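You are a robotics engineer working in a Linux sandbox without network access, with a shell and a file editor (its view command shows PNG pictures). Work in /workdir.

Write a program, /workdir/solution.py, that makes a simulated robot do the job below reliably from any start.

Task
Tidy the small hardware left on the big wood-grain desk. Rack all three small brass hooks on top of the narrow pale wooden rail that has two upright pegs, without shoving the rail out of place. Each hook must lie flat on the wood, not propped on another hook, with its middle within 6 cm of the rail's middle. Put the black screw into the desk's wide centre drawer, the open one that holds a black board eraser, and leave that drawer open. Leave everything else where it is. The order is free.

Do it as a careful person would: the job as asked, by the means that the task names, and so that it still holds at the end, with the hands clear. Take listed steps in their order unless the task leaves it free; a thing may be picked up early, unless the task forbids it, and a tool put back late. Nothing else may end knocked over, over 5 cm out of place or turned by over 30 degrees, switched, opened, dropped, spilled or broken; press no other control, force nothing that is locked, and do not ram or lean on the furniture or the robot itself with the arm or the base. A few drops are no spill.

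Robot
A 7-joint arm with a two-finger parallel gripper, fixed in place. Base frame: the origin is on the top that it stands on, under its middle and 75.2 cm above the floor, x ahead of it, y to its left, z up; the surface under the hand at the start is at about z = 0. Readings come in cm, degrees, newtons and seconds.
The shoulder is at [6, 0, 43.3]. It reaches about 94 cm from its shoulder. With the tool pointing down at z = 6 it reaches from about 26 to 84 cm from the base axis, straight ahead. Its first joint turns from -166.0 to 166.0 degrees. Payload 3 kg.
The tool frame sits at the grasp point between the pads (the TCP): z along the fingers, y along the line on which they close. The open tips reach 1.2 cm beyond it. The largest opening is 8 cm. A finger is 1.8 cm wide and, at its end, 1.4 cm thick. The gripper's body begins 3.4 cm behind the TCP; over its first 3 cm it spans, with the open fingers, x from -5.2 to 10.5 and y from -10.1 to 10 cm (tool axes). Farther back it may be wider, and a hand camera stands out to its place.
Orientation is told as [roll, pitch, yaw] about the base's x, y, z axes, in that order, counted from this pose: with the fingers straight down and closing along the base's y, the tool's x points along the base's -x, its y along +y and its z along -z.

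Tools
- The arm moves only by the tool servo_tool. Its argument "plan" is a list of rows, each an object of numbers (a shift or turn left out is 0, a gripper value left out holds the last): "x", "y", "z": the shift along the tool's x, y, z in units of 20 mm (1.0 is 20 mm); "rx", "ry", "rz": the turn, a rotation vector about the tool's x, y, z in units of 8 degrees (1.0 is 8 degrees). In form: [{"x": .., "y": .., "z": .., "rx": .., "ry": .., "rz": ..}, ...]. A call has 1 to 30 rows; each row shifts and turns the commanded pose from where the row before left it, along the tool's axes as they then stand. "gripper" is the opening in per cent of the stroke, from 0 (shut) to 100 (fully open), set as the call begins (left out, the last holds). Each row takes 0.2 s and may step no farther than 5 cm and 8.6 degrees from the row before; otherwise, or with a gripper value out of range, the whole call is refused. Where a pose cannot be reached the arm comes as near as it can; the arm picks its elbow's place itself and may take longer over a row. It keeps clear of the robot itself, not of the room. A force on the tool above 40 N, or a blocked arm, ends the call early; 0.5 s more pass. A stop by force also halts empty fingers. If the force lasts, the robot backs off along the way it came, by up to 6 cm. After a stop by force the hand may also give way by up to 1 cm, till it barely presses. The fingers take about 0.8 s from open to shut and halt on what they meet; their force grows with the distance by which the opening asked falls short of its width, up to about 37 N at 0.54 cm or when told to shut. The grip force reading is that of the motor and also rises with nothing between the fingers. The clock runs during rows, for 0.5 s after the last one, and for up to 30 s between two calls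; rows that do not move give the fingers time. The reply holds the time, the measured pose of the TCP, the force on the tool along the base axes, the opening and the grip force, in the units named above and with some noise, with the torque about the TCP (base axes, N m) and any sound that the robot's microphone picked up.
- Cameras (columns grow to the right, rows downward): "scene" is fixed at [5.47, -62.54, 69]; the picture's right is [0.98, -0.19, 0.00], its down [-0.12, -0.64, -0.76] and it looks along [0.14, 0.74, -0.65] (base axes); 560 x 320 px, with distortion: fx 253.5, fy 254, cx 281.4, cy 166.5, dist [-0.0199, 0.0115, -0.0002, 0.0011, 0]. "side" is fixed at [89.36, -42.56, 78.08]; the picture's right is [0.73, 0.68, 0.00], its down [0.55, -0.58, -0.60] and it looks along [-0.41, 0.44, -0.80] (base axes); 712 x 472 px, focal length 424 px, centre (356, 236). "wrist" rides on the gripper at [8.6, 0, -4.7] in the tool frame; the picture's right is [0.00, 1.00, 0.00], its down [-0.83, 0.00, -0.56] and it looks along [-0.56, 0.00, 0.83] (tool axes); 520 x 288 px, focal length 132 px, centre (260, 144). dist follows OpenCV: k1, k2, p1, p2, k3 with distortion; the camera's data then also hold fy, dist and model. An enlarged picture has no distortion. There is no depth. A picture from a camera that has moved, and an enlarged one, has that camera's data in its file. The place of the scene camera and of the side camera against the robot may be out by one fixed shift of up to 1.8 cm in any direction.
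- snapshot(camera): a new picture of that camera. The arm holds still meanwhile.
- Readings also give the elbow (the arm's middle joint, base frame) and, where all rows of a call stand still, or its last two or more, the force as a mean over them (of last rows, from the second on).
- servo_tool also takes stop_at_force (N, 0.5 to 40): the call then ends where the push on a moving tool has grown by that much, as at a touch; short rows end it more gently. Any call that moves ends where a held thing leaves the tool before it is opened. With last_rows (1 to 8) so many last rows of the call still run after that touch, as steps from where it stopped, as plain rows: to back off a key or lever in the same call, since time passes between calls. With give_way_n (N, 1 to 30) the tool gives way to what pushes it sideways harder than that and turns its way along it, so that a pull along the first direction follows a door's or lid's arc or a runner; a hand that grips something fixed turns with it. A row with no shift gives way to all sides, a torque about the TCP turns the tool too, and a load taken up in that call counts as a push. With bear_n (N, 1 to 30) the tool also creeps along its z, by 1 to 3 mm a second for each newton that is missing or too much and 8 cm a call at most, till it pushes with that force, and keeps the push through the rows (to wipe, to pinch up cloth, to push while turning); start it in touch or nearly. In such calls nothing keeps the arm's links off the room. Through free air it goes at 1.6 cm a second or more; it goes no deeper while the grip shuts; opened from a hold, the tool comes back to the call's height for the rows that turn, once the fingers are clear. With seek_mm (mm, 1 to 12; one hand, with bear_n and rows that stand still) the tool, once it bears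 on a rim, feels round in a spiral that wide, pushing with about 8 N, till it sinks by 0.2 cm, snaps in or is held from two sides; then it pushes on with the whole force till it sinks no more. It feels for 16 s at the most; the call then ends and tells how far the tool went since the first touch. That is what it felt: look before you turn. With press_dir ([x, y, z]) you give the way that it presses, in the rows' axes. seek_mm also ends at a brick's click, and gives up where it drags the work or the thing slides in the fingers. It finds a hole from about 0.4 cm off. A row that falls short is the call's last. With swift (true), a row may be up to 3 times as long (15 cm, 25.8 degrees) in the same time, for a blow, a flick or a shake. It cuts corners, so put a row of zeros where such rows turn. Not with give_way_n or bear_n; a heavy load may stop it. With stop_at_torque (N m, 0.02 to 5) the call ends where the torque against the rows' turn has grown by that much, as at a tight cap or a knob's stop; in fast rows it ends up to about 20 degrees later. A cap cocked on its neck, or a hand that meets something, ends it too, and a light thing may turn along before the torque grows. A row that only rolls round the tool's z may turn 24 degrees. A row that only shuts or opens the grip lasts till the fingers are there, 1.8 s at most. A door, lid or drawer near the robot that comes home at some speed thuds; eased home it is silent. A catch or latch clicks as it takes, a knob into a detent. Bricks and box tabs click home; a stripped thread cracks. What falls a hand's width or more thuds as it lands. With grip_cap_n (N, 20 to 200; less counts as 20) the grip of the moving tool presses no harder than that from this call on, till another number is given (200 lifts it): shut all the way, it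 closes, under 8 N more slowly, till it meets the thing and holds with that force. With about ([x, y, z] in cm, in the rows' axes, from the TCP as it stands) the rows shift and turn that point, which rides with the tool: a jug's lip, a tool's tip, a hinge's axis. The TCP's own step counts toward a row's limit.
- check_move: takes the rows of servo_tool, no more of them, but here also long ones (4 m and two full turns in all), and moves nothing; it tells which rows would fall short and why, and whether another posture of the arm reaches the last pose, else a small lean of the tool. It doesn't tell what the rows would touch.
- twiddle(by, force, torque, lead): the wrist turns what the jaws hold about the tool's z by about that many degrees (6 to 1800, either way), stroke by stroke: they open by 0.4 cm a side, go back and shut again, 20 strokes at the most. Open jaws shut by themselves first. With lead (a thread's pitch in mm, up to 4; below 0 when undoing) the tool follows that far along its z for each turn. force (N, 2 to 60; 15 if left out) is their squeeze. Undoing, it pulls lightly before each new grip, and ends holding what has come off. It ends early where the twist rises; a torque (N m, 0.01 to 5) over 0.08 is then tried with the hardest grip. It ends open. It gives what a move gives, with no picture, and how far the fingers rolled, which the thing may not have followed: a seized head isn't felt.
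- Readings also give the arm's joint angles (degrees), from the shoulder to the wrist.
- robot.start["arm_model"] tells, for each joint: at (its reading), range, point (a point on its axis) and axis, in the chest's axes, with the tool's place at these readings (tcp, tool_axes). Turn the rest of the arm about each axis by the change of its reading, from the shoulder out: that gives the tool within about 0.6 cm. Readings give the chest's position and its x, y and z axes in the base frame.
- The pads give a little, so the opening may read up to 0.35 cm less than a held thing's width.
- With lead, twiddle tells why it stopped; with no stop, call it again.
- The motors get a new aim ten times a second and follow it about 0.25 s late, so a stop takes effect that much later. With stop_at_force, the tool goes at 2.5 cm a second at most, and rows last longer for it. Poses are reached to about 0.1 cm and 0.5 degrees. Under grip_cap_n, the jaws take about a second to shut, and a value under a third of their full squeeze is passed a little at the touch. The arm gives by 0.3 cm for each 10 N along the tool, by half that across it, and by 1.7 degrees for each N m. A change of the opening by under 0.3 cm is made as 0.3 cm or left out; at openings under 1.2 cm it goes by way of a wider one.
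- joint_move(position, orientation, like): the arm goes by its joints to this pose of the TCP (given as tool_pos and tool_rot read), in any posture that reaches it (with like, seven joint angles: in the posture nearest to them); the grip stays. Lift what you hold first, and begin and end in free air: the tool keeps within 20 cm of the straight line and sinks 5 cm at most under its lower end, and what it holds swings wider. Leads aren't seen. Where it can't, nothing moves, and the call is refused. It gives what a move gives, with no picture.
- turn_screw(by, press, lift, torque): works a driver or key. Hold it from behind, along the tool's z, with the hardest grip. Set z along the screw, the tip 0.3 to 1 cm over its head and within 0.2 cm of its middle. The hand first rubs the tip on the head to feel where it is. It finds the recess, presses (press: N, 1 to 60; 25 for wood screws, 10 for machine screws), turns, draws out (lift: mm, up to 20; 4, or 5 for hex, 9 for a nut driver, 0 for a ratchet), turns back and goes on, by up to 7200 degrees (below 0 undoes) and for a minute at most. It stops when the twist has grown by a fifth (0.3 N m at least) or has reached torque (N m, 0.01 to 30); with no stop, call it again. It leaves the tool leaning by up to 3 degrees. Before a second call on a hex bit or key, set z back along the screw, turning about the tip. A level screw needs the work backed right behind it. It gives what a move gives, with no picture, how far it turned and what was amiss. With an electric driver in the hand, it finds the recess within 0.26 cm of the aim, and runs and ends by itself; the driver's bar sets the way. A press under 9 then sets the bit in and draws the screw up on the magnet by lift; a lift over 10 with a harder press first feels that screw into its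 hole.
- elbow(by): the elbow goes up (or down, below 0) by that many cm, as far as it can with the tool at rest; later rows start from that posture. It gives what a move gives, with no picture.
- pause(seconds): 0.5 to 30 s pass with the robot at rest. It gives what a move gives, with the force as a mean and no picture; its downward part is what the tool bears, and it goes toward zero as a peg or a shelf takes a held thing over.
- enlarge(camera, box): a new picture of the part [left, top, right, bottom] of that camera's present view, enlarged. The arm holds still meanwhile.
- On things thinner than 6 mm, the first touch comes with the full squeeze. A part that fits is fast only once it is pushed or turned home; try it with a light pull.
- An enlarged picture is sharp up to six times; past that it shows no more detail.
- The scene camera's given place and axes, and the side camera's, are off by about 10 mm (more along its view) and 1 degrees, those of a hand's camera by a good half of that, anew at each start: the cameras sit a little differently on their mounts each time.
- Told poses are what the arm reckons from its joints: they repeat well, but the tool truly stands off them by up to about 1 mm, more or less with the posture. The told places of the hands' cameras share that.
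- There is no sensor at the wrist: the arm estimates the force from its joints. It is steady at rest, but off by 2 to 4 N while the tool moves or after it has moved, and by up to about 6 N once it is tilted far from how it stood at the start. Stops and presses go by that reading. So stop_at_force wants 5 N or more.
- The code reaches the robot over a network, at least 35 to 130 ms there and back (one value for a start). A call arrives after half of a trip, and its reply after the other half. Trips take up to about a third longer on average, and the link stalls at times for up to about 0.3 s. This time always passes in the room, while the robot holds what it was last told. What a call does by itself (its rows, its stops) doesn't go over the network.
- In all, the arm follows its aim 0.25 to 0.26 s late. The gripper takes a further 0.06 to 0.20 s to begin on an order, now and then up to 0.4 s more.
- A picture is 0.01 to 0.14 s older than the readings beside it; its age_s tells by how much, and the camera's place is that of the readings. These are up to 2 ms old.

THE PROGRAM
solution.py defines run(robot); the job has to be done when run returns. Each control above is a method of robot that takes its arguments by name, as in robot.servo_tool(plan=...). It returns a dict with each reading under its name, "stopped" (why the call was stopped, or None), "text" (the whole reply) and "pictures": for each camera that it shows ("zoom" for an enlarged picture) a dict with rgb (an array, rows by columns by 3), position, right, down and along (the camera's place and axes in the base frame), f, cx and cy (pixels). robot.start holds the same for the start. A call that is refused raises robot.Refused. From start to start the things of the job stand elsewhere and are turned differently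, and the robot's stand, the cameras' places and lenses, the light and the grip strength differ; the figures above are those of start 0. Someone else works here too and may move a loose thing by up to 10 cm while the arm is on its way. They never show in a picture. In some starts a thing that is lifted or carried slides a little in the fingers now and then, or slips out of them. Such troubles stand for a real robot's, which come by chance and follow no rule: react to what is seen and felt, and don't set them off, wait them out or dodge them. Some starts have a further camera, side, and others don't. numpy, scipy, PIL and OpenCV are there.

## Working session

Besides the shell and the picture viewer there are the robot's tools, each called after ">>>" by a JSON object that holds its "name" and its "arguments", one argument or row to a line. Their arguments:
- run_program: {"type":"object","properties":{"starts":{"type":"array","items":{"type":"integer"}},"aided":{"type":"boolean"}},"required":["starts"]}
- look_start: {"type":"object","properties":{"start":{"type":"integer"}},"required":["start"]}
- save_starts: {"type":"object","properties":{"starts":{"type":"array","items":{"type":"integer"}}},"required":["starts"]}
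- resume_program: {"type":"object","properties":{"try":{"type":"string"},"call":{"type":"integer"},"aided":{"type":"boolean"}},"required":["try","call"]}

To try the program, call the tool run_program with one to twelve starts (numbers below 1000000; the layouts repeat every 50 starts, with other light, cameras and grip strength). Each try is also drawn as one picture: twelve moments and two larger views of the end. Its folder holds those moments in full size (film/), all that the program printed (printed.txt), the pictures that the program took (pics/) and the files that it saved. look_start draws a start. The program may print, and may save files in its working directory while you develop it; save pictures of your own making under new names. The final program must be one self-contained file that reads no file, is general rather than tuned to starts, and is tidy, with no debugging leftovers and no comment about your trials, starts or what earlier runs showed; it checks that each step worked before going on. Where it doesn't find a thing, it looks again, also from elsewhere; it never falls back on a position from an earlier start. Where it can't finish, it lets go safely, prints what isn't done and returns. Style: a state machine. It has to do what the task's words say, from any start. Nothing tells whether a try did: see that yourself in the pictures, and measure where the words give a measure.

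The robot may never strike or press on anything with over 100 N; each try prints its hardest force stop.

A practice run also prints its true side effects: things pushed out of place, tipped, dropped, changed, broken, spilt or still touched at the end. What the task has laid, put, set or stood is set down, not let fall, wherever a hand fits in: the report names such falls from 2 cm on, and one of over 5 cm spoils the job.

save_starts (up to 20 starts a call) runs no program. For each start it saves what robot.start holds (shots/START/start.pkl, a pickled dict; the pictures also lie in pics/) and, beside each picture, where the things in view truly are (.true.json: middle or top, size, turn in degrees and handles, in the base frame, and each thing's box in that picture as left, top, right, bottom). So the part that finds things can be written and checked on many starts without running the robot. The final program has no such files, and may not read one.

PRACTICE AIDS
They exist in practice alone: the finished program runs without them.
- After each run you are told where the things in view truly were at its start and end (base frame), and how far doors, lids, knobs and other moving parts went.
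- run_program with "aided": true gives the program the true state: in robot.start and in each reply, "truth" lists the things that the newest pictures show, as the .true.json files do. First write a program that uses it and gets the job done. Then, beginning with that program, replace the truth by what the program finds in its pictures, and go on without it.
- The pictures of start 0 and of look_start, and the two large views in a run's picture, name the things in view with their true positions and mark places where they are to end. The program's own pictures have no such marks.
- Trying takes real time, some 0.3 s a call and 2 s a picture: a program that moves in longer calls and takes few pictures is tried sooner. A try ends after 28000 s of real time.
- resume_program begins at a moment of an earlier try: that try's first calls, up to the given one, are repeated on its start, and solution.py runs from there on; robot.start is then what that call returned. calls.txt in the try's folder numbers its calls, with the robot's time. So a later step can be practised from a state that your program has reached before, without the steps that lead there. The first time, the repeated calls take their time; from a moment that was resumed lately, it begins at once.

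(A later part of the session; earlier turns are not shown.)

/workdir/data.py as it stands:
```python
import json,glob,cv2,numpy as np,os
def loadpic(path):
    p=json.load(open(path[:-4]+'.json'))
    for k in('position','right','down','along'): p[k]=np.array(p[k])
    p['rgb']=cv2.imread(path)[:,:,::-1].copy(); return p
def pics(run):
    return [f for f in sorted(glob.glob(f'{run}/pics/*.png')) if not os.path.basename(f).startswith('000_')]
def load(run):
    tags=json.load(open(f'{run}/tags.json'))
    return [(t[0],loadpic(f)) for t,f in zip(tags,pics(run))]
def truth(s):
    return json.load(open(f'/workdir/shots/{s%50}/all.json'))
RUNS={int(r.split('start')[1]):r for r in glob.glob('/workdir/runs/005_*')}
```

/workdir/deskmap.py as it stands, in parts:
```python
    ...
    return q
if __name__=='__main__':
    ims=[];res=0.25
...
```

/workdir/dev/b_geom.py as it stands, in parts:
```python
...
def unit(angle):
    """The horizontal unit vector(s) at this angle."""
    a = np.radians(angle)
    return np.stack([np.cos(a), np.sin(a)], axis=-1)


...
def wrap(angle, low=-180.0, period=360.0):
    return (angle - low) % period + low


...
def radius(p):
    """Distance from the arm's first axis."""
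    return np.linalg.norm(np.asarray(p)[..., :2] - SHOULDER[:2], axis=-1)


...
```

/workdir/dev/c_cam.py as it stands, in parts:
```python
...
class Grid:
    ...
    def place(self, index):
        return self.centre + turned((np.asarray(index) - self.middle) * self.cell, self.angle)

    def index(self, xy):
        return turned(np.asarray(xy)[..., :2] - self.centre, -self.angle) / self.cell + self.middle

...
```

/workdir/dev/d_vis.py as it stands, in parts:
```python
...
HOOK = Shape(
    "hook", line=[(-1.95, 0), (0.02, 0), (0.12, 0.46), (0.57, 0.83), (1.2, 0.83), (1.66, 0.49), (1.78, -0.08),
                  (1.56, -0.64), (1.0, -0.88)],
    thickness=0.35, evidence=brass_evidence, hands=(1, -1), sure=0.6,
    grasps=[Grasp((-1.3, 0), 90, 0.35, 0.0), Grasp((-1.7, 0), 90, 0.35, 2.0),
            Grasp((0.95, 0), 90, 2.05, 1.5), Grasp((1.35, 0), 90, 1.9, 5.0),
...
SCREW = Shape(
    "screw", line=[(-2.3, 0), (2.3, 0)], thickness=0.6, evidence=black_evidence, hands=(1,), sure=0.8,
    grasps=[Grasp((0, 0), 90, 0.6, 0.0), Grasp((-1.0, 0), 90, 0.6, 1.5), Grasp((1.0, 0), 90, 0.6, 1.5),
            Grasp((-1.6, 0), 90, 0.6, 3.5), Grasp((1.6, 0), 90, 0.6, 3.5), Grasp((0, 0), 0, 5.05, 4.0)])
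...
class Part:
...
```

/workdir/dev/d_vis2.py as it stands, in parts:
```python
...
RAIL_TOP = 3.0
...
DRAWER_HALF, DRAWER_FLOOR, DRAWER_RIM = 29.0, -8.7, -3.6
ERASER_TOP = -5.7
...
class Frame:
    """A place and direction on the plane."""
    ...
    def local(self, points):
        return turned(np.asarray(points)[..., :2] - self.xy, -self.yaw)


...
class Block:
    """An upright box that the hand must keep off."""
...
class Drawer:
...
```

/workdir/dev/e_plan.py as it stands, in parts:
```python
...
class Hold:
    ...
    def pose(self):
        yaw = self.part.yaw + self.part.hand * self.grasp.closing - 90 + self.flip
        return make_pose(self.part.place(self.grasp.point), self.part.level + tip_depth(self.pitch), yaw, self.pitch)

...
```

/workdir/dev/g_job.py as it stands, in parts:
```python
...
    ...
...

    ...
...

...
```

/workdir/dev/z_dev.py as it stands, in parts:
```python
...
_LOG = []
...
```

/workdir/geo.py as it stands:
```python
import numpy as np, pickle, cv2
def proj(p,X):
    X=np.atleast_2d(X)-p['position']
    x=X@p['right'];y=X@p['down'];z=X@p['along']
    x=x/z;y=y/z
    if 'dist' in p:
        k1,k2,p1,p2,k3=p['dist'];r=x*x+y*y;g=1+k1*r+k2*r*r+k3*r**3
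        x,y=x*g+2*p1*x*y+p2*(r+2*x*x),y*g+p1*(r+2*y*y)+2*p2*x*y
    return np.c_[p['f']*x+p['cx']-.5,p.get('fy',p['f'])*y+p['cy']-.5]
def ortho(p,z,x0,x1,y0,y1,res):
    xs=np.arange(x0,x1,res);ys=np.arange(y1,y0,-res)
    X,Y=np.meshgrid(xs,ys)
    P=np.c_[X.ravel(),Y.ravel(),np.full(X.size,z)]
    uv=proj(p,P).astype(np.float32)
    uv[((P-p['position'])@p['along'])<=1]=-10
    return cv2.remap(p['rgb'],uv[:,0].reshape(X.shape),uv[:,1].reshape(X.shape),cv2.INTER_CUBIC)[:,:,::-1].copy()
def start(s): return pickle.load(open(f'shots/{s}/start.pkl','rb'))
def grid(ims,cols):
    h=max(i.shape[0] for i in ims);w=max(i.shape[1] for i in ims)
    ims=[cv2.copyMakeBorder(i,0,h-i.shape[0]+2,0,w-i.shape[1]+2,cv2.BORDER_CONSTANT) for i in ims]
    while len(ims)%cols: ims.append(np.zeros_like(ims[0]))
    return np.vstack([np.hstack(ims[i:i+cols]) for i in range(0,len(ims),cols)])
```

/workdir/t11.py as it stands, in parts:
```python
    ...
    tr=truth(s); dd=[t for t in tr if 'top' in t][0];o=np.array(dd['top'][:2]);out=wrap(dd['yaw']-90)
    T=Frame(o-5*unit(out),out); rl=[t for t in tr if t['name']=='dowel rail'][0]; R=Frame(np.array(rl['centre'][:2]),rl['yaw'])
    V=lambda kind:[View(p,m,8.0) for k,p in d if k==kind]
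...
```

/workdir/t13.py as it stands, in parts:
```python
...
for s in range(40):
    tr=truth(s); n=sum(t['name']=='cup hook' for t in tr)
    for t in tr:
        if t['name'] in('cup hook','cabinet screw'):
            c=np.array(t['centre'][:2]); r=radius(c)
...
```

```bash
def best_holds(holds, costs, obstacles, further_cost=lambda hold: 0.0):
    poses = np.array([hold.pose for hold in holds])

    def crowding(k):
        cost = further_cost(holds[k])
        return cost + obstacles.approach_crowding(poses[k], holds[k].opening) if np.isfinite(cost) else cost

    return (holds[k] for k in ranked(np.array(costs) + strain(poses), crowding))


def ways_to_pick(part, obstacles):
    holds, costs = [], []
    for grasp, flip, pitch, (play, play_cost) in itertools.product(
            part.shape.grasps, (0, 180), range(-40, 21, 5), ((1.8, 0.0), (1.0, 1.0))):
        holds.append(Hold(part, grasp, flip, pitch, grasp.width + play))
        costs.append(grasp.cost + play_cost + abs(pitch) / 10)
    return best_holds(holds, costs, obstacles)


def pitches_for(hold):
    """The pitches at which a held part may be let go, each with a cost for the tilt it then has."""
    tilts = hold.part.shape is HOOK or hold.grasp.closing != 0
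    return [(pitch, abs(pitch - hold.pitch) / 8 * tilts + abs(pitch) / 40)
            for pitch in sorted({hold.pitch, *range(-40, 21, 10)})]


def ways_to_rack(hold, rail, neighbours, obstacles):
    """Hooks go side by side across the rail, beginning at the end that is harder to reach."""
    ends = np.array([make_pose(rail.place([s, 0]), RAIL_TOP + TIP, azimuth(rail.xy)) for s in (-3.3, 3.3)])
    hard = -1.0 if np.argmax(np.abs(stretch(ends) - 47.0)) == 0 else 1.0
    taken = [hard * rail.local(hook.xy)[0] for hook in neighbours]
    if taken and max(taken) < -1.5:
        hard, taken = -hard, [-s for s in taken]
    spacing = np.clip((min(taken, default=9.0) + SLOT_LIMIT) / max(3 - len(taken), 1), 2.6, 3.3)
    holds, costs = [], []
    for s, (yaw, t, lie_cost), (pitch, pitch_cost) in itertools.product(
            np.linspace(-SLOT_LIMIT, SLOT_LIMIT, 54),
            [(90, 0, 0), (270, 0, 0), *((yaw, t, 2 + 2 * abs(t)) for yaw in (0, 180) for t in (-1.2, 0, 1.2))],
            pitches_for(hold)):
        if np.hypot(s, t) <= SLOT_LIMIT:
            holds.append(hold.moved(Frame(rail.place([hard * s, t]), rail.yaw + yaw), RAIL_TOP, pitch))
            costs.append(0.5 * abs(s - 3.3) + lie_cost + pitch_cost)

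    def nearness(hold):
        gap = min((distances(hold.part.wire, hook.wire).min() for hook in neighbours), default=9.0) - HOOK.thickness
        return np.inf if gap < 0.3 else 4.0 * max(spacing - 2.05 - gap, 0)

    return best_holds(holds, costs, obstacles, nearness)


def ways_to_stow(hold, drawer, obstacles):
    """The screw goes on the drawer's floor, near the middle and clear of the eraser."""
    holds, costs = [], []
    hand_yaw = hold.pose[3] - hold.part.yaw
    for x, y, yaw, (pitch, pitch_cost) in itertools.product(
            np.arange(5.0, drawer.length - 3.0, 1.5), np.arange(-21.0, 22.0, 3.0),
            (-40, -20, 0, 20, 40, 140, 160, 180, 200, 220), pitches_for(hold)):
        frame = Frame(drawer.edge.place([x, y]), drawer.edge.yaw + yaw - hand_yaw)
        holds.append(hold.moved(frame, DRAWER_FLOOR, pitch))
        costs.append(0.05 * abs(y) + 0.1 * abs(x - drawer.length / 2) + 0.5 * pitch_cost)

    def nearness(hold):
        gap = drawer.eraser.distance(at_height(hold.part.wire, DRAWER_FLOOR)).min()
        return np.inf if gap < 1.0 else 0.5 * max(4.0 - gap, 0)

    return best_holds(holds, costs, obstacles, nearness)
E
cat > dev/f_arm.py <<'E'


# ---------------------------------------------------------------------------- the robot

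class Slipped(Exception):
    """The held part has left the fingers."""


class Hindered(Exception):
    """The arm didn't get where it was sent."""


def leg(start, end, step):
    """Poses from start to end in steps that a row allows, swerving round the robot's base."""
    spins, length = spin_of(np.array([start, end])), np.linalg.norm(end[:2] - start[:2])
    count = int(max(np.linalg.norm(end[:3] - start[:3]) / step, abs(spins[1] - spins[0]) / 8)) + 1
    while True:
        t = np.linspace(0, 1, count + 1)
        poses = start + (end - start) * t[:, None]
        inner = np.minimum(np.minimum(radius(start) + t * length, radius(end) + (1 - t) * length), 33.0)
        poses[:, :2] = SHOULDER[:2] + unit(azimuth(poses)) * np.maximum(radius(poses), inner * (length > 8))[:, None]
        poses[:, 3] = azimuth(poses) + spins[0] + (spins[1] - spins[0]) * t
        turns = Rotation.from_matrix(axes_of(poses))
        if (np.linalg.norm(np.diff(poses[:, :3], axis=0), axis=1).max() <= step
                and np.degrees((turns[:-1].inv() * turns[1:]).magnitude()).max() <= 8.3):
            return poses[1:]
        count += 1 + count // 20


def rows_between(poses):
    poses = np.array(poses)
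    axes = axes_of(poses)
    shifts = np.einsum("nji,nj->ni", axes[:-1], np.diff(poses[:, :3], axis=0)) / 2
    turns = Rotation.from_matrix(axes[:-1].transpose(0, 2, 1) @ axes[1:]).as_rotvec(degrees=True) / 8
    return [dict(zip(("x", "y", "z", "rx", "ry", "rz"), map(float, row))) for row in np.hstack([shifts, turns])]


class Arm:
    def __init__(self, robot):
        self.robot, self.reading = robot, robot.start
        self.held_width = None

    @property
    def pose(self):
        axes = Rotation.from_euler("xyz", self.reading["tool_rot"], degrees=True).as_matrix()
        return pose_from(self.reading["tool_pos"], axes @ TOOL_DOWN)

    @property
    def holding(self):
        return self.held_width is not None

    def path(self, stops, step=4.8):
        poses = [self.pose]
        for stop in stops:
            poses.extend(leg(poses[-1], stop, step))
        return poses

    def can_reach(self, *stops):
        poses = self.path(stops)
        picks = np.unique(np.linspace(0, len(poses) - 1, min(len(poses), 31)).round().astype(int))
        text = self.robot.check_move(plan=rows_between([poses[k] for k in picks]))["text"]
        note('check', stops[-1], 'd %.1f spin %.0f' % (stretch(stops[-1]), spin_of(stops[-1])), text[:300])  # DEV
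        return "fall short" not in text

    def servo(self, rows, **options):
        """Run rows; tells whether they were stopped early."""
        for first in range(0, len(rows), 30):
            self.reading = self.robot.servo_tool(plan=rows[first:first + 30], **options)
            note_reading(self, options)  # DEV
            if self.holding and self.reading["grip_width"] < min(0.5 * self.held_width, self.held_width - 0.1):
                self.held_width = None
                raise Slipped
            if self.reading["stopped"]:
                return True
        return False

    def go(self, *stops, opening=None):
        options = {} if opening is None else dict(gripper=100 * opening / FULL_OPENING)
        note('go', stops[-1])  # DEV
        stopped = self.servo(rows_between(self.path(stops)) + [{}], **options)
        if stopped and self.holding:
            self.servo([{}] * 4)
        if stopped or np.linalg.norm(self.pose[:3] - stops[-1][:3]) > 3.0:
            raise Hindered

    def travel(self, pose, lowest=CARRY_HEIGHT):
        """Go up, across and down to a pose; far trips with an empty hand go by the joints."""
        here = self.pose
        far = np.linalg.norm(pose[:2] - here[:2]) > 25 or abs(spin_of(pose) - spin_of(here)) > 100
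        if far and not self.holding:
            if here[2] < 17.5:
                self.go(*self.climb(here, 18.0))
            over = pose if pose[2] >= 18.0 else into_reach(pose, 18.0)
            orientation = Rotation.from_matrix(axes_of(over) @ TOOL_DOWN).as_euler("xyz", degrees=True)
            try:
                self.reading = self.robot.joint_move(position=over[:3].tolist(), orientation=orientation.tolist(),
                                                     like=elbow_up_posture(over))
                note_reading(self, dict(joint_move=np.round(elbow_up_posture(over))))  # DEV
                if self.reading["stopped"]:
                    raise Hindered
            except self.robot.Refused as refusal:  # DEV
                note('refused', refusal)  # DEV
                self.go(over)  # DEV
            except self.robot.Refused:
                self.go(over)
            here = self.pose
        self.go(*self.climb(here, lowest), *self.climb(pose, lowest)[::-1], pose)

    @staticmethod
    def climb(pose, z):
        """Stops that lead from the pose up to at least height z."""
        rises = [rise for rise in (1.5, 3.0, 6.0) if pose[2] + rise < min(z, CARRY_HEIGHT)]
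        return [above(pose, rise) for rise in rises + [z - pose[2]] if rise > 0.2]

    def set_opening(self, opening):
        self.held_width = None
        self.servo([{}], gripper=100 * opening / FULL_OPENING)

    def close_on(self, width):
        """Shut the fingers; tells whether they hold something about this wide."""
        self.servo([{}] * 2, gripper=0)
        self.servo([{}] * 2)
        felt = self.reading["grip_width"]
        self.held_width = felt if max(0.13, width - 0.9) < felt < width + 0.5 else None
        return self.holding

    def touch_down(self, pose, early=0.0):
        """Lower the hand till it feels something; returns how far over the pose that was, or None."""
        near = early + 0.7
        stops = [above(pose, rise) for rise in (6.0, 3.0, 1.5) if near + 0.3 < rise < self.pose[2] - pose[2] - 0.3]
        touched = self.servo(rows_between(self.path(stops + [above(pose, near)], 1.0)), stop_at_force=10)
        for _ in range(2):
            if not touched and self.pose[2] < pose[2] + near + 0.4:
                self.go(above(pose, near))
            end = np.array([*(self.pose[:2] if touched else pose[:2]), 0.0, *pose[3:]])
            end[2] = max(pose[2] - 0.7, self.pose[2] - 3.5)
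            level = [] if touched else [pose + (0, 0, min(0.4, near), 0, 0, 0)]
            touched = self.servo(rows_between(self.path(level + [end], 0.15)), stop_at_force=5)
            if not touched or self.pose[2] < pose[2] + early + 0.25:
                break
        note('touch', touched, self.pose[:3] - pose[:3], 'early %.2f' % early)  # DEV
        return self.pose[2] - pose[2] if touched else None


class Camera:
    """The camera on the hand."""

    def __init__(self, arm):
        self.arm, self.mount = arm, Mount()
        self.lens = {key: arm.robot.start["pictures"]["wrist"][key] for key in ("rgb", "f", "cx", "cy")}
        self.size = np.array(self.lens["rgb"].shape[1::-1])

    def pixels(self, pose, points):
        """Where points would be in a picture taken at this pose."""
        axes = axes_of(pose)
        right, down, along = (axes @ LENS_AXES).T
        told = dict(position=pose[:3] + axes @ LENS, right=right, down=down, along=along)
        return View({**self.lens, **told}, self.mount).pixels(points)

    def look(self, points=None):
        """A whole picture, or an enlarged one of these points."""
        picture = None
        if points is not None:
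            pixels = self.pixels(self.arm.pose, points)
            low, high = np.clip(pixels.min(axis=0) - 3, 0, self.size), np.clip(pixels.max(axis=0) + 3, 0, self.size)
            if (high - low).min() > 10 and ((high - low) / self.size).max() < 0.9:
                picture = self.arm.robot.enlarge(camera="wrist", box=[*low.tolist(), *high.tolist()])["pictures"]["zoom"]
        if picture is None:
            picture = self.arm.robot.snapshot(camera="wrist")["pictures"]["wrist"]
        note_picture()  # DEV
        return View(picture, self.mount, self.arm.reading["grip_width"], self.arm.holding)

    def vantage(self, points, z, spins=range(-90, 181, 10)):
        """The pose at height z from which the points are seen best, clear of the fingers."""
        centre, now = (points.max(axis=0) + points.min(axis=0)) / 2, spin_of(self.arm.pose)
        window = np.array([(8, 5), (self.size[0] - 8, 145 if self.arm.holding else 175)])
        stand = Obstacles([STAND], np.zeros((0, 3)), 0.0)
        poses, costs = [], []
        for spin, pitch in itertools.product(spins, (0, -15)):
            pose = make_pose(centre, z, azimuth(centre) + spin, pitch)
            lens = axes_of(pose) @ LENS
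            pose[:2] -= lens[:2] + unit(pose[3]) * (z + lens[2] - centre[2]) * np.tan(np.radians(15 + pitch))
            pose = into_reach(pose, z)
            pixels = self.pixels(pose, points)
            outside = np.maximum(np.maximum(window[0] - pixels, pixels - window[1]), 0).sum(axis=1).mean()
            aside = np.linalg.norm((pose[:3] + lens - centre)[:2]) / (z + lens[2] - centre[2])
            poses.append(pose)
            costs.append(0.3 * outside + 3 * aside + 3 * (np.ptp(pixels, axis=0) / self.size).max()
                         + 0.003 * abs(spin - now) + strain(pose))
        best = next(ranked(costs, lambda k: stand.crowding(poses[k], FULL_OPENING)), None)
        if best is None:
            raise Hindered
        return poses[best]

    def inspect(self, points, z, lowest=CARRY_HEIGHT):
        """Go where the points are seen best, and take an enlarged picture of them."""
        self.arm.travel(self.vantage(points, z), lowest)
        return self.look(points)
E
cat > dev/g_job.py <<'E'


# ---------------------------------------------------------------------------- what is known of the desk

def box_points(frame, half, z):
    return at_height(frame.place(corners((-np.array(half), half))), z)


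class Scene:
    def __init__(self):
        self.drawer, self.rail, self.parts = None, None, []

    def blocks(self):
        edge, length = self.drawer.edge, self.drawer.length

        def block(x, y, half, top):
            return Block(Frame(edge.place([x, y]), edge.yaw), np.array(half), top)

        blocks = [STAND, self.drawer.eraser,
                  block(-DESK_DEPTH / 2, 0, (DESK_DEPTH / 2, DESK_HALF), 0.0),
                  block(length / 2, 0, (length / 2, DRAWER_HALF), DRAWER_FLOOR),
                  block(length + 3.0, 0, (3.0, DRAWER_HALF + 2), DRAWER_RIM)]
        blocks += [block(length / 2, side * (DRAWER_HALF + 10), (length / 2, 10), DRAWER_RIM) for side in (-1, 1)]
        if self.rail:
            blocks.append(Block(self.rail, RAIL_HALF, RAIL_TOP))
            blocks += [Block(Frame(self.rail.place([s, 0]), self.rail.yaw), np.full(2, PEG_RADIUS), PEG_TOP)
                       for s in (-PEG_SPACING, PEG_SPACING)]
        return blocks

    def obstacles(self, level, but=None, clutter=np.zeros((0, 3))):
        wires = [at_height(part.wire, part.level + part.shape.thickness) for part in self.parts if part is not but]
        return Obstacles(self.blocks(), np.vstack(wires + [clutter]), level)

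    def zone(self, view, places, level):
        """Which places on a level belong to the surface there and aren't hidden by a higher one."""
        def crossing(z):
            eye = view.position
            return places + (eye[:2] - places) * (z - level) / (eye[2] - level)

        def over_rail(points, margin):
            return (np.abs(self.rail.local(points)) < RAIL_HALF + margin).all(axis=-1)

        if level == RAIL_TOP:
            return over_rail(places, 1.2) if self.rail else np.zeros(places.shape[:-1], bool)
        if level == 0:
            zone = on_desk(self.drawer.edge, places, 0.3) & (radius(places) < 90)
            zone &= STAND.distance(at_height(places, 0.0)) > 0
        else:
            x, y = np.moveaxis(self.drawer.edge.local(places), -1, 0)
            zone = (x < self.drawer.length - 0.4) & (np.abs(y) < DRAWER_HALF - 0.5)
            zone &= ~on_desk(self.drawer.edge, crossing(0.0), -0.3)
            zone &= self.drawer.eraser.distance(at_height(places, level)) > 0.3
        for z in (0.0, 1.0, 2.0, RAIL_TOP) if self.rail else ():
            zone &= ~over_rail(crossing(z), 0.2)
        return zone

    def observe(self, view, frame, half, cell, shapes=(HOOK, SCREW), trust=1.0):
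        """Replace what is known of the parts within a region by what the view shows there."""
        grid = Grid(frame.xy, half, cell, frame.yaw)
        for level in (0.0, RAIL_TOP, DRAWER_FLOOR):
            zone = self.zone(view, grid.places(), level) & view.from_above(grid, level)[1]
            if zone.sum() * cell ** 2 < 8.0:
                continue
            for shape in shapes:
                found = find_parts(view, shape, grid, zone, level, trust * shape.sure)
                note('found', shape.name, level, [(p.xy, round(p.yaw), p.hand, round(float(p.score), 2)) for p in found])  # DEV

                def outdated(part):
                    covered = ndimage.map_coordinates(zone, grid.index(part.wire).T, order=0).all()
                    return covered or any(np.linalg.norm(part.xy - new.xy) < 1.5 for new in found)

                self.parts = found + [part for part in self.parts
                                      if part.shape is not shape or part.level != level or not outdated(part)]

    def move_rail(self, rail):
        """Take the rail's new place; what lay on it has to be seen anew if that has changed."""
        if self.rail and np.linalg.norm(rail.xy - self.rail.xy) > 1.0:
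            self.parts = [part for part in self.parts if part.level != RAIL_TOP]
        self.rail = rail

    def on_rail(self):
        return [part for part in self.parts if part.level == RAIL_TOP]

    def in_place(self, part):
        if part.shape is SCREW or part.level != RAIL_TOP:
            return part.shape is SCREW and part.level == DRAWER_FLOOR
        return (np.linalg.norm(part.xy - self.rail.xy) < RACKED_LIMIT
                and np.abs(self.rail.local(part.wire)[:, 1]).max() < RAIL_HALF[1] + 0.15
                and all(distances(part.wire, other.wire).min() > 0.27 for other in self.on_rail() if other is not part))

    def missing(self, shape):
        """How many parts of this shape aren't known to be in their place."""
        return max((3 if shape is HOOK else 1) - sum(self.in_place(p) for p in self.parts if p.shape is shape), 0)


# ---------------------------------------------------------------------------- the job

class State(Enum):
    FIND_DRAWER = auto()
    SURVEY = auto()
    CHOOSE = auto()
    LOCATE = auto()
    SEARCH = auto()
    PICK = auto()
    RACK = auto()
    STOW = auto()
    CHECK_RAIL = auto()
    CHECK_DRAWER = auto()
    RECOVER = auto()
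    FINISH = auto()


VISIT_LIMITS = {State.FIND_DRAWER: 4, State.SURVEY: 5, State.LOCATE: 45, State.PICK: 30, State.RECOVER: 8,
                State.CHOOSE: 90}


class Job:
    """The state machine: each state's method does one step, checks it and names the next state."""

    def __init__(self, robot):
        self.arm = Arm(robot)
        self.camera, self.scene = Camera(self.arm), Scene()
        self.visits = Counter()
        self.early_views = []       # wide views that the camera is calibrated on
        self.drawer_view = None
        self.target = None          # the part being worked on
        self.hold = None            # how it is to be, or is, held
        self.last_seen = None       # where to search for it
        self.failures = []          # where picks have failed, and with which grasp
        self.checked = set()        # the checks made since a part was last touched

    def run(self):
        state = State.FIND_DRAWER
        while state is not State.FINISH:
            self.visits[state] += 1
            if self.visits[state] > VISIT_LIMITS.get(state, 99):
                break
            note('====', state.name, 'clock %.0f' % self.arm.reading['clock'])  # DEV
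            try:
                state = getattr(self, state.name.lower())()
            except Slipped:
                note('SLIPPED', self.arm.pose)  # DEV
                self.last_seen, state = self.arm.pose[:2], State.SEARCH
            except (Hindered, self.arm.robot.Refused):
                note_error()  # DEV
                state = State.RECOVER
        self.finish()

    def find_drawer(self):
        """Look all round from high up, then measure the drawer from above the desk's edge."""
        here, attempt = self.arm.pose, self.visits[State.FIND_DRAWER] - 1
        spot = within_radii(here, 38.0, 50.0 - 4 * attempt)
        views = []
        for spin in (-90, 0, 90, 180)[::1 if spin_of(here) < 45 else -1]:
            self.arm.go(make_pose(spot, 50.0 + 3 * attempt, azimuth(spot) + spin), opening=FULL_OPENING)
            views.append(self.camera.look())
        self.early_views += views
        edge = rough_edge(views)
        if edge is None:
            return State.FIND_DRAWER
        spot = within_radii(edge.xy, 32.0, 66.0)
        yaw = min((edge.yaw, edge.yaw + 180), key=lambda yaw: abs(wrap(yaw - azimuth(spot) - 45)))
        self.arm.travel(into_reach(lens_pose(spot, 38.0, yaw, -15), 31.0))
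        self.drawer_view = self.camera.look()
        self.early_views.append(self.drawer_view)
        self.scene.drawer = find_drawer(self.drawer_view, edge)
        note('drawer', self.scene.drawer)  # DEV
        return State.SURVEY if self.scene.drawer else State.FIND_DRAWER

    def survey(self):
        """Search all of the desk that is in reach, in other and smaller pieces each time."""
        attempt, scene = self.visits[State.SURVEY] - 1, self.scene
        places = Grid((6.0, 0.0), 90.0, 3.0).places().reshape(-1, 2)
        places = places[on_desk(scene.drawer.edge, places) & (STAND.distance(at_height(places, 0.0)) > 0)]
        tiles = []
        for inner, outer, count, way in ((12, 52, 3 + attempt, -1), (52, 90, 5 + 2 * attempt, 1)):
            sector = np.floor((azimuth(places) + 120) / 240 * count)
            for k in range(count)[::way]:
                cell = places[(radius(places) >= inner) & (radius(places) < outer) & (sector == k)]
                if len(cell) >= 6:
                    spot, height = within_radii(cell.mean(axis=0), 34.0, 62.0), max(52.0 - 6 * attempt, 40.0)
                    self.arm.travel(lens_pose(spot, height, azimuth(spot), -15))
                    tiles.append(self.camera.look(at_height(cell, 0.0)))
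        rail = rough_rail(tiles + self.early_views[:4] * (attempt == 0), Grid((30.0, 0.0), (70.0, 95.0), 0.5),
                          scene.drawer.edge)
        if attempt == 0:
            spot = rail.xy if rail else SHOULDER[:2] + 50 * unit(azimuth(places.mean(axis=0)))
            for spins in (range(-60, 21, 10), range(100, 171, 10)):
                self.arm.travel(self.camera.vantage(box_points(Frame(spot, 0.0), (8, 8), 0.0), 21.0, spins))
                self.early_views.append(self.camera.look())
            ties = calibrate(self.camera.mount, self.early_views + tiles)
            note('mount', self.camera.mount.error, ties)  # DEV
            scene.drawer = find_drawer(self.drawer_view, scene.drawer.edge) or scene.drawer
            note('drawer', self.scene.drawer)  # DEV
        if rail:
            scene.move_rail(rail)
        if not (rail and self.measure_rail()):
            return State.SURVEY
        scene.parts = [part for part in scene.parts if part.level != 0]
        for tile in tiles:
            grid = Grid(*tile.footprint(0.0), 0.14)
            for shape in (HOOK, SCREW):
                scene.parts += find_parts(tile, shape, grid, scene.zone(tile, grid.places(), 0.0), 0.0, 0.7 * shape.sure)
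        scene.parts = distinct(scene.parts)
        note('parts', [(p.shape.name, p.xy, round(p.yaw), p.level, round(float(p.score), 2)) for p in scene.parts])  # DEV
        self.checked.clear()
        return State.CHECK_DRAWER if attempt else State.CHOOSE

    def measure_rail(self, lowest=CARRY_HEIGHT):
        """Measure the rail and what lies on it, from higher up if it isn't where it was."""
        scene = self.scene
        for z, spread in ((lowest + 0.5, 1.5), (20.0, 12.0), (lowest + 4.0, 2.5), (30.0, 20.0), (lowest + 6.0, 3.0)):
            view = self.camera.inspect(box_points(scene.rail, RAIL_HALF + spread, RAIL_TOP), z, lowest)
            if spread > 5:
                rail = rough_rail([view], Grid(scene.rail.xy, RAIL_HALF[0] + spread + 6, 0.3), scene.drawer.edge)
                scene.move_rail(rail or scene.rail)
            elif rail := fit_rail(view, scene.rail):
                scene.move_rail(rail)
                note('rail', rail)  # DEV
                scene.observe(view, rail, RAIL_HALF + 2.0, 0.07)
                return True
        return False

    def choose(self):
        """Take the likeliest part that isn't in its place; when none is wanted, check the work."""
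        scene = self.scene
        wanted = [shape for shape in (SCREW, HOOK) if scene.missing(shape)]
        for shape in wanted:
            loose = [p for p in scene.parts if p.shape is shape and not scene.in_place(p) and self.failed_at(p) < 5]
            if loose:
                self.target = max(loose, key=lambda p: min(p.score, 0.8) - 0.001 * np.linalg.norm(p.xy - scene.rail.xy)
                                  - 0.1 * self.failed_at(p) + (p.level == RAIL_TOP))
                return State.LOCATE
        if wanted:
            return State.SURVEY
        return next((state for state in (State.CHECK_DRAWER, State.CHECK_RAIL) if state not in self.checked),
                    State.FINISH)

    def failed_at(self, part):
        return sum(np.linalg.norm(part.xy - xy) < 2.5 for xy in self.failures)

    def locate(self):
        """Hover over the target, measure it, and settle on a hold that the arm can reach."""
        scene, part, arm = self.scene, self.target, self.arm
        self.last_seen = part.xy
        hold = next(ways_to_pick(part, scene.obstacles(part.level, part)), None)
        for _ in range(3):
            region = box_points(Frame(part.xy, 0.0), (4.5, 4.5), part.level)
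            if hold:
                arm.travel(above(hold.pose, max(7.5, CARRY_HEIGHT - hold.pose[2])))
                view = self.camera.look(region)
            else:
                view = self.camera.inspect(region, 14.0)
            scene.parts.remove(part)
            scene.observe(view, Frame(part.xy, 0.0), 7.0, 0.07)
            same = [p for p in scene.parts if p.shape is part.shape and not scene.in_place(p)
                    and np.linalg.norm(p.xy - part.xy) < 3.0]
            if not same:
                return State.SEARCH
            part = self.target = min(same, key=lambda p: np.linalg.norm(p.xy - part.xy))
            clutter = find_clutter(view, part, lambda places: scene.zone(view, places, part.level))
            holds = ways_to_pick(part, scene.obstacles(part.level, part, clutter))
            hold = self.first_in_reach(itertools.islice(holds, 2 * self.failed_at(part), None))
            note('clutter', len(clutter), 'hold', hold and (hold.grasp, hold.flip, hold.pitch, hold.opening, hold.pose))  # DEV
            if hold is None:
                break
            hover = above(hold.pose, arm.pose[2] - hold.pose[2])
            if np.linalg.norm(hover[:2] - arm.pose[:2]) < 3.0 and abs(spin_of(hover) - spin_of(arm.pose)) < 25:
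                break
        if hold is None:
            self.failures += [part.xy] * 2
            return State.CHOOSE
        self.hold = hold
        return State.PICK

    def first_in_reach(self, holds):
        for hold in itertools.islice(holds, 10):
            if self.arm.can_reach(*self.arm.climb(hold.pose, CARRY_HEIGHT)[::-1], hold.pose):
                return hold
        return None

    def search(self):
        """Look round the place where a part was last known to be."""
        self.arm.set_opening(FULL_OPENING)
        region = Frame(self.last_seen, azimuth(self.last_seen))
        view = self.camera.inspect(box_points(region, (14.0, 16.0), 0.0), 26.0)
        if np.linalg.norm(self.scene.rail.xy - region.xy) < 30 and not self.measure_rail():
            return State.SURVEY
        self.scene.observe(view, region, (18.0, 26.0), 0.1, trust=0.8)
        return State.CHOOSE

    def pick(self):
        """Feel down to the surface, shut the fingers on the part and lift it."""
        arm, hold = self.arm, self.hold
        self.checked.clear()
        arm.go(above(hold.pose, arm.pose[2] - hold.pose[2]), opening=hold.opening)
        height = arm.touch_down(hold.pose)
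        if height is None or height > 0.3 or not arm.close_on(hold.grasp.width):
            self.failures.append(hold.part.xy)
            arm.set_opening(hold.opening)
            arm.go(*arm.climb(arm.pose, CARRY_HEIGHT))
            arm.set_opening(FULL_OPENING)
            return State.LOCATE
        self.scene.parts.remove(hold.part)
        arm.go(*arm.climb(arm.pose, self.carry_height()))
        return State.RACK if hold.part.shape is HOOK else State.STOW

    def carry_height(self):
        return CARRY_HEIGHT + max(self.hold.overhang(pitch) for pitch in (0, -15))

    def set_down(self, hold):
        """Lower the held part onto its place and let go; tells whether the surface was felt there."""
        arm, early = self.arm, self.hold.overhang(hold.pitch)
        height = arm.touch_down(hold.pose, early)
        felt = height is not None and height < early + 1.3
        if felt:
            arm.set_opening(hold.opening)
        arm.go(*arm.climb(arm.pose, CARRY_HEIGHT if felt else self.carry_height()))
        if felt:
            arm.set_opening(FULL_OPENING)
        return felt

    def rack(self):
        """Carry the hook to the rail and lay it in a free place."""
        scene, height = self.scene, self.carry_height()
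        if not self.measure_rail(height):
            return State.RECOVER
        hold = self.first_in_reach(ways_to_rack(self.hold, scene.rail, scene.on_rail(), scene.obstacles(RAIL_TOP)))
        note('slot', hold and (scene.rail.local(hold.part.xy), wrap(hold.part.yaw - scene.rail.yaw), hold.pitch, hold.pose))  # DEV
        if hold is None:
            return State.RECOVER
        self.arm.travel(above(hold.pose, height - hold.pose[2]), height)
        if self.set_down(hold):
            return State.CHECK_RAIL
        return State.RACK if self.visits[State.RACK] % 4 else State.RECOVER

    def stow(self):
        """Carry the screw to the drawer and lay it on the floor there."""
        scene, height = self.scene, self.carry_height()
        for _ in range(3):
            hold = self.first_in_reach(ways_to_stow(self.hold, scene.drawer, scene.obstacles(DRAWER_FLOOR)))
            note('stow', hold and (scene.drawer.edge.local(hold.part.xy), hold.pitch, hold.pose))  # DEV
            if hold is None:
                return State.RECOVER
            self.arm.travel(above(hold.pose, height - hold.pose[2]), height)
            eraser = find_eraser(self.camera.look(), scene.drawer.edge, scene.drawer.length)
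            note('eraser', eraser)  # DEV
            if eraser is None or np.linalg.norm(eraser.frame.xy - scene.drawer.eraser.frame.xy) < 2.0:
                break
            scene.drawer.eraser = eraser
        self.last_seen = hold.part.xy
        if self.set_down(hold):
            return State.CHECK_DRAWER
        return State.STOW if self.visits[State.STOW] % 3 else State.RECOVER

    def check_rail(self):
        if not self.measure_rail():
            return State.SURVEY
        self.checked.add(State.CHECK_RAIL)
        note('on rail', [(self.scene.rail.local(p.xy), round(wrap(p.yaw - self.scene.rail.yaw)), self.scene.in_place(p)) for p in self.scene.on_rail()])  # DEV
        return State.CHOOSE

    def check_drawer(self):
        drawer = self.scene.drawer
        floor, half = Frame(drawer.edge.place([drawer.length / 2, 0]), drawer.edge.yaw), (drawer.length / 2, DRAWER_HALF)
        for z in (20.0, 28.0):
            view = self.camera.inspect(box_points(floor, half, DRAWER_FLOOR), z)
            drawer.eraser = find_eraser(view, drawer.edge, drawer.length) or drawer.eraser
            self.scene.observe(view, floor, np.add(half, 2.0), 0.1, shapes=(SCREW,))
            if not self.scene.missing(SCREW):
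                break
        self.checked.add(State.CHECK_DRAWER)
        return State.CHOOSE

    def put_back(self):
        """Lay the held part where it was taken from."""
        hold = self.hold
        self.last_seen = hold.part.xy
        self.arm.travel(above(hold.pose, self.carry_height() - hold.pose[2]), self.carry_height())
        if not self.set_down(hold):
            raise Hindered

    def recover(self):
        """After a hindered move: rise, lay down what is held, and look again."""
        self.arm.go(above(self.arm.pose, max(self.scene.drawer is not None and 12.0 - self.arm.pose[2], 2.0)))
        if self.arm.holding:
            self.put_back()
        if self.scene.drawer is None:
            return State.FIND_DRAWER
        if self.scene.rail is None or self.last_seen is None:
            return State.SURVEY
        self.failures.append(self.last_seen)
        return State.SEARCH

    def finish(self):
        """Leave the hand empty and high over the desk, and say how the job stands."""
        try:
            if self.arm.holding:
                self.put_back()
            self.arm.go(*self.arm.climb(self.arm.pose, 25.0), into_reach(self.arm.pose, max(self.arm.pose[2], 25.0)))
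        except (Slipped, Hindered, self.arm.robot.Refused):
            print("The hand couldn't be cleared.")
        hooks, screw = self.scene.missing(HOOK), self.scene.missing(SCREW)
        if hooks:
            print(f"Not done: {hooks} of the three hooks not seen racked on the rail.")
        if screw:
            print("Not done: the screw is not seen in the drawer.")
        if not hooks and not screw:
            print("Done: three hooks on the rail, the screw in the drawer.")


def run(robot):
    Job(robot).run()
E
cat > dev/z_dev.py <<'E'


import time as _time, traceback as _tb
np.set_printoptions(precision=2, suppress=True, linewidth=250)
_LOG = []
_PICS = [0]
def note(*a):
    _LOG.append(' '.join(str(x) for x in a).replace('array', '').replace('np.float64', '').replace('np.float32', ''))
def note_error():
    note('ERROR', _tb.format_exc()[-700:])
def note_picture():
    _PICS[0] += 1; note('  [pic %d]' % _PICS[0])
def note_reading(arm, options):
    r = arm.reading
    note('   t%.1f' % r['clock'], arm.pose, 'w%.2f' % r['grip_width'], 'F', np.round(r['wrist_force'], 1), 'q', np.round(r['joint angles']).astype(int), options or '', r['stopped'] or '', r.get('sound') or '')
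    if 'ound' in r['text'] or 'hear' in r['text']: note('   TEXT', r['text'][-200:])
def run(robot):
    job = Job(robot); t = _time.time()
    try:
        job.run()
    except Exception:
        note_error(); print(_tb.format_exc()[-500:])
    finally:
        open('log.txt', 'w').write('\n'.join(_LOG))
    print(' '.join('%s:%d' % (k.name[:9], v) for k, v in job.visits.items()), 'slips', sum('SLIPPED' in l for l in _LOG), 'real %.0f' % (_time.time() - t))
E
cat > build.py <<'E'
import glob,sys
src=''.join(open(f).read() for f in sorted(glob.glob('/workdir/dev/[a-g]_*.py')))
if 'final' in sys.argv:
    src=''.join(l for l in src.splitlines(True) if not l.rstrip().endswith('# DEV'))
else:
    src+=open('/workdir/dev/z_dev.py').read()
open('/workdir/solution.py','w').write(src)
compile(src,'solution.py','exec'); print(len(src.splitlines()),'lines')
E
sed -i "s|sorted(glob.glob('/workdir/dev/\[a-d\]_\*.py'))|sorted(glob.glob('/workdir/dev/[a-gz]_*.py'))|" lib.py; cat lib.py; python build.py
```

```text
import glob
exec(''.join(open(f).read() for f in sorted(glob.glob('/workdir/dev/[a-gz]_*.py'))))
from data import *
from geo import grid as montage
np.set_printoptions(precision=2,suppress=True,linewidth=200)
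1486 lines
```

```bash
cd /workdir; cat > t14.py <<'E'
from lib import *
import time,sys
def scene_of(s):
    tr=truth(s); dd=[t for t in tr if 'top' in t][0];o=np.array(dd['top'][:2]);out=wrap(dd['yaw']-90)
    sc=Scene(); E=Frame(o-5*unit(out),out)
    sc.drawer=Drawer(E,19.7,Block(Frame(E.place([7,-13.8]),out+98),np.array([6.1,2.6]),ERASER_TOP))
    rl=[t for t in tr if t['name']=='dowel rail'][0]; sc.rail=Frame(np.array(rl['centre'][:2]),rl['yaw'])
    sc.parts=[Part(HOOK if 'hook' in t['name'] else SCREW,np.array(t['centre'][:2]),t['yaw'],1,0.0) for t in tr if t['name'] in('cup hook','cabinet screw')]
    return sc
def cost(): return _LOG[-1].split()[2]
if __name__=='__main__':
  for s in range(40):
    sc=scene_of(s); txt=f'{s:2d} '; t0=time.time()
    for p in sorted(sc.parts,key=lambda p:p.shape is HOOK):
        h=next(ways_to_pick(p,sc.obstacles(0,p)),None)
        if h is None: txt+=f'| NO PICK r{radius(p.xy):.0f}'; continue
        txt+=f'| {p.shape.name[0]} r{radius(p.xy):.0f} g{p.shape.grasps.index(h.grasp)} p{h.pitch} c{cost()}'
        sc.parts.remove(p)
        if p.shape is HOOK:
            q=next(ways_to_rack(h,sc.rail,sc.on_rail(),sc.obstacles(RAIL_TOP)),None)
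            if q: l=sc.rail.local(q.part.xy); txt+=f' >{l[0]:.1f},{l[1]:.0f},{wrap(q.part.yaw-sc.rail.yaw):.0f} p{q.pitch} c{cost()} '
        else:
            q=next(ways_to_stow(h,sc.drawer,sc.obstacles(DRAWER_FLOOR)),None)
            if q: l=sc.drawer.edge.local(q.part.xy); txt+=f' >{l[0]:.0f},{l[1]:.0f} y{wrap(q.pose[3]-sc.drawer.edge.yaw):.0f} p{q.pitch} c{cost()} '
        if q is None: txt+=' NO PLACE'
        else: sc.parts.append(q.part)
    print(txt,'%.0fs'%(time.time()-t0),flush=True)
E
python t14.py
```

```text
Traceback (most recent call last):
  File "/workdir/t14.py", line 17, in <module>
    txt+=f'| {p.shape.name[0]} r{radius(p.xy):.0f} g{p.shape.grasps.index(h.grasp)} p{h.pitch} c{cost()}'
                                                                                                 ~~~~^^
  File "/workdir/t14.py", line 10, in cost
    def cost(): return _LOG[-1].split()[2]
                       ^^^^
NameError: name '_LOG' is not defined
```

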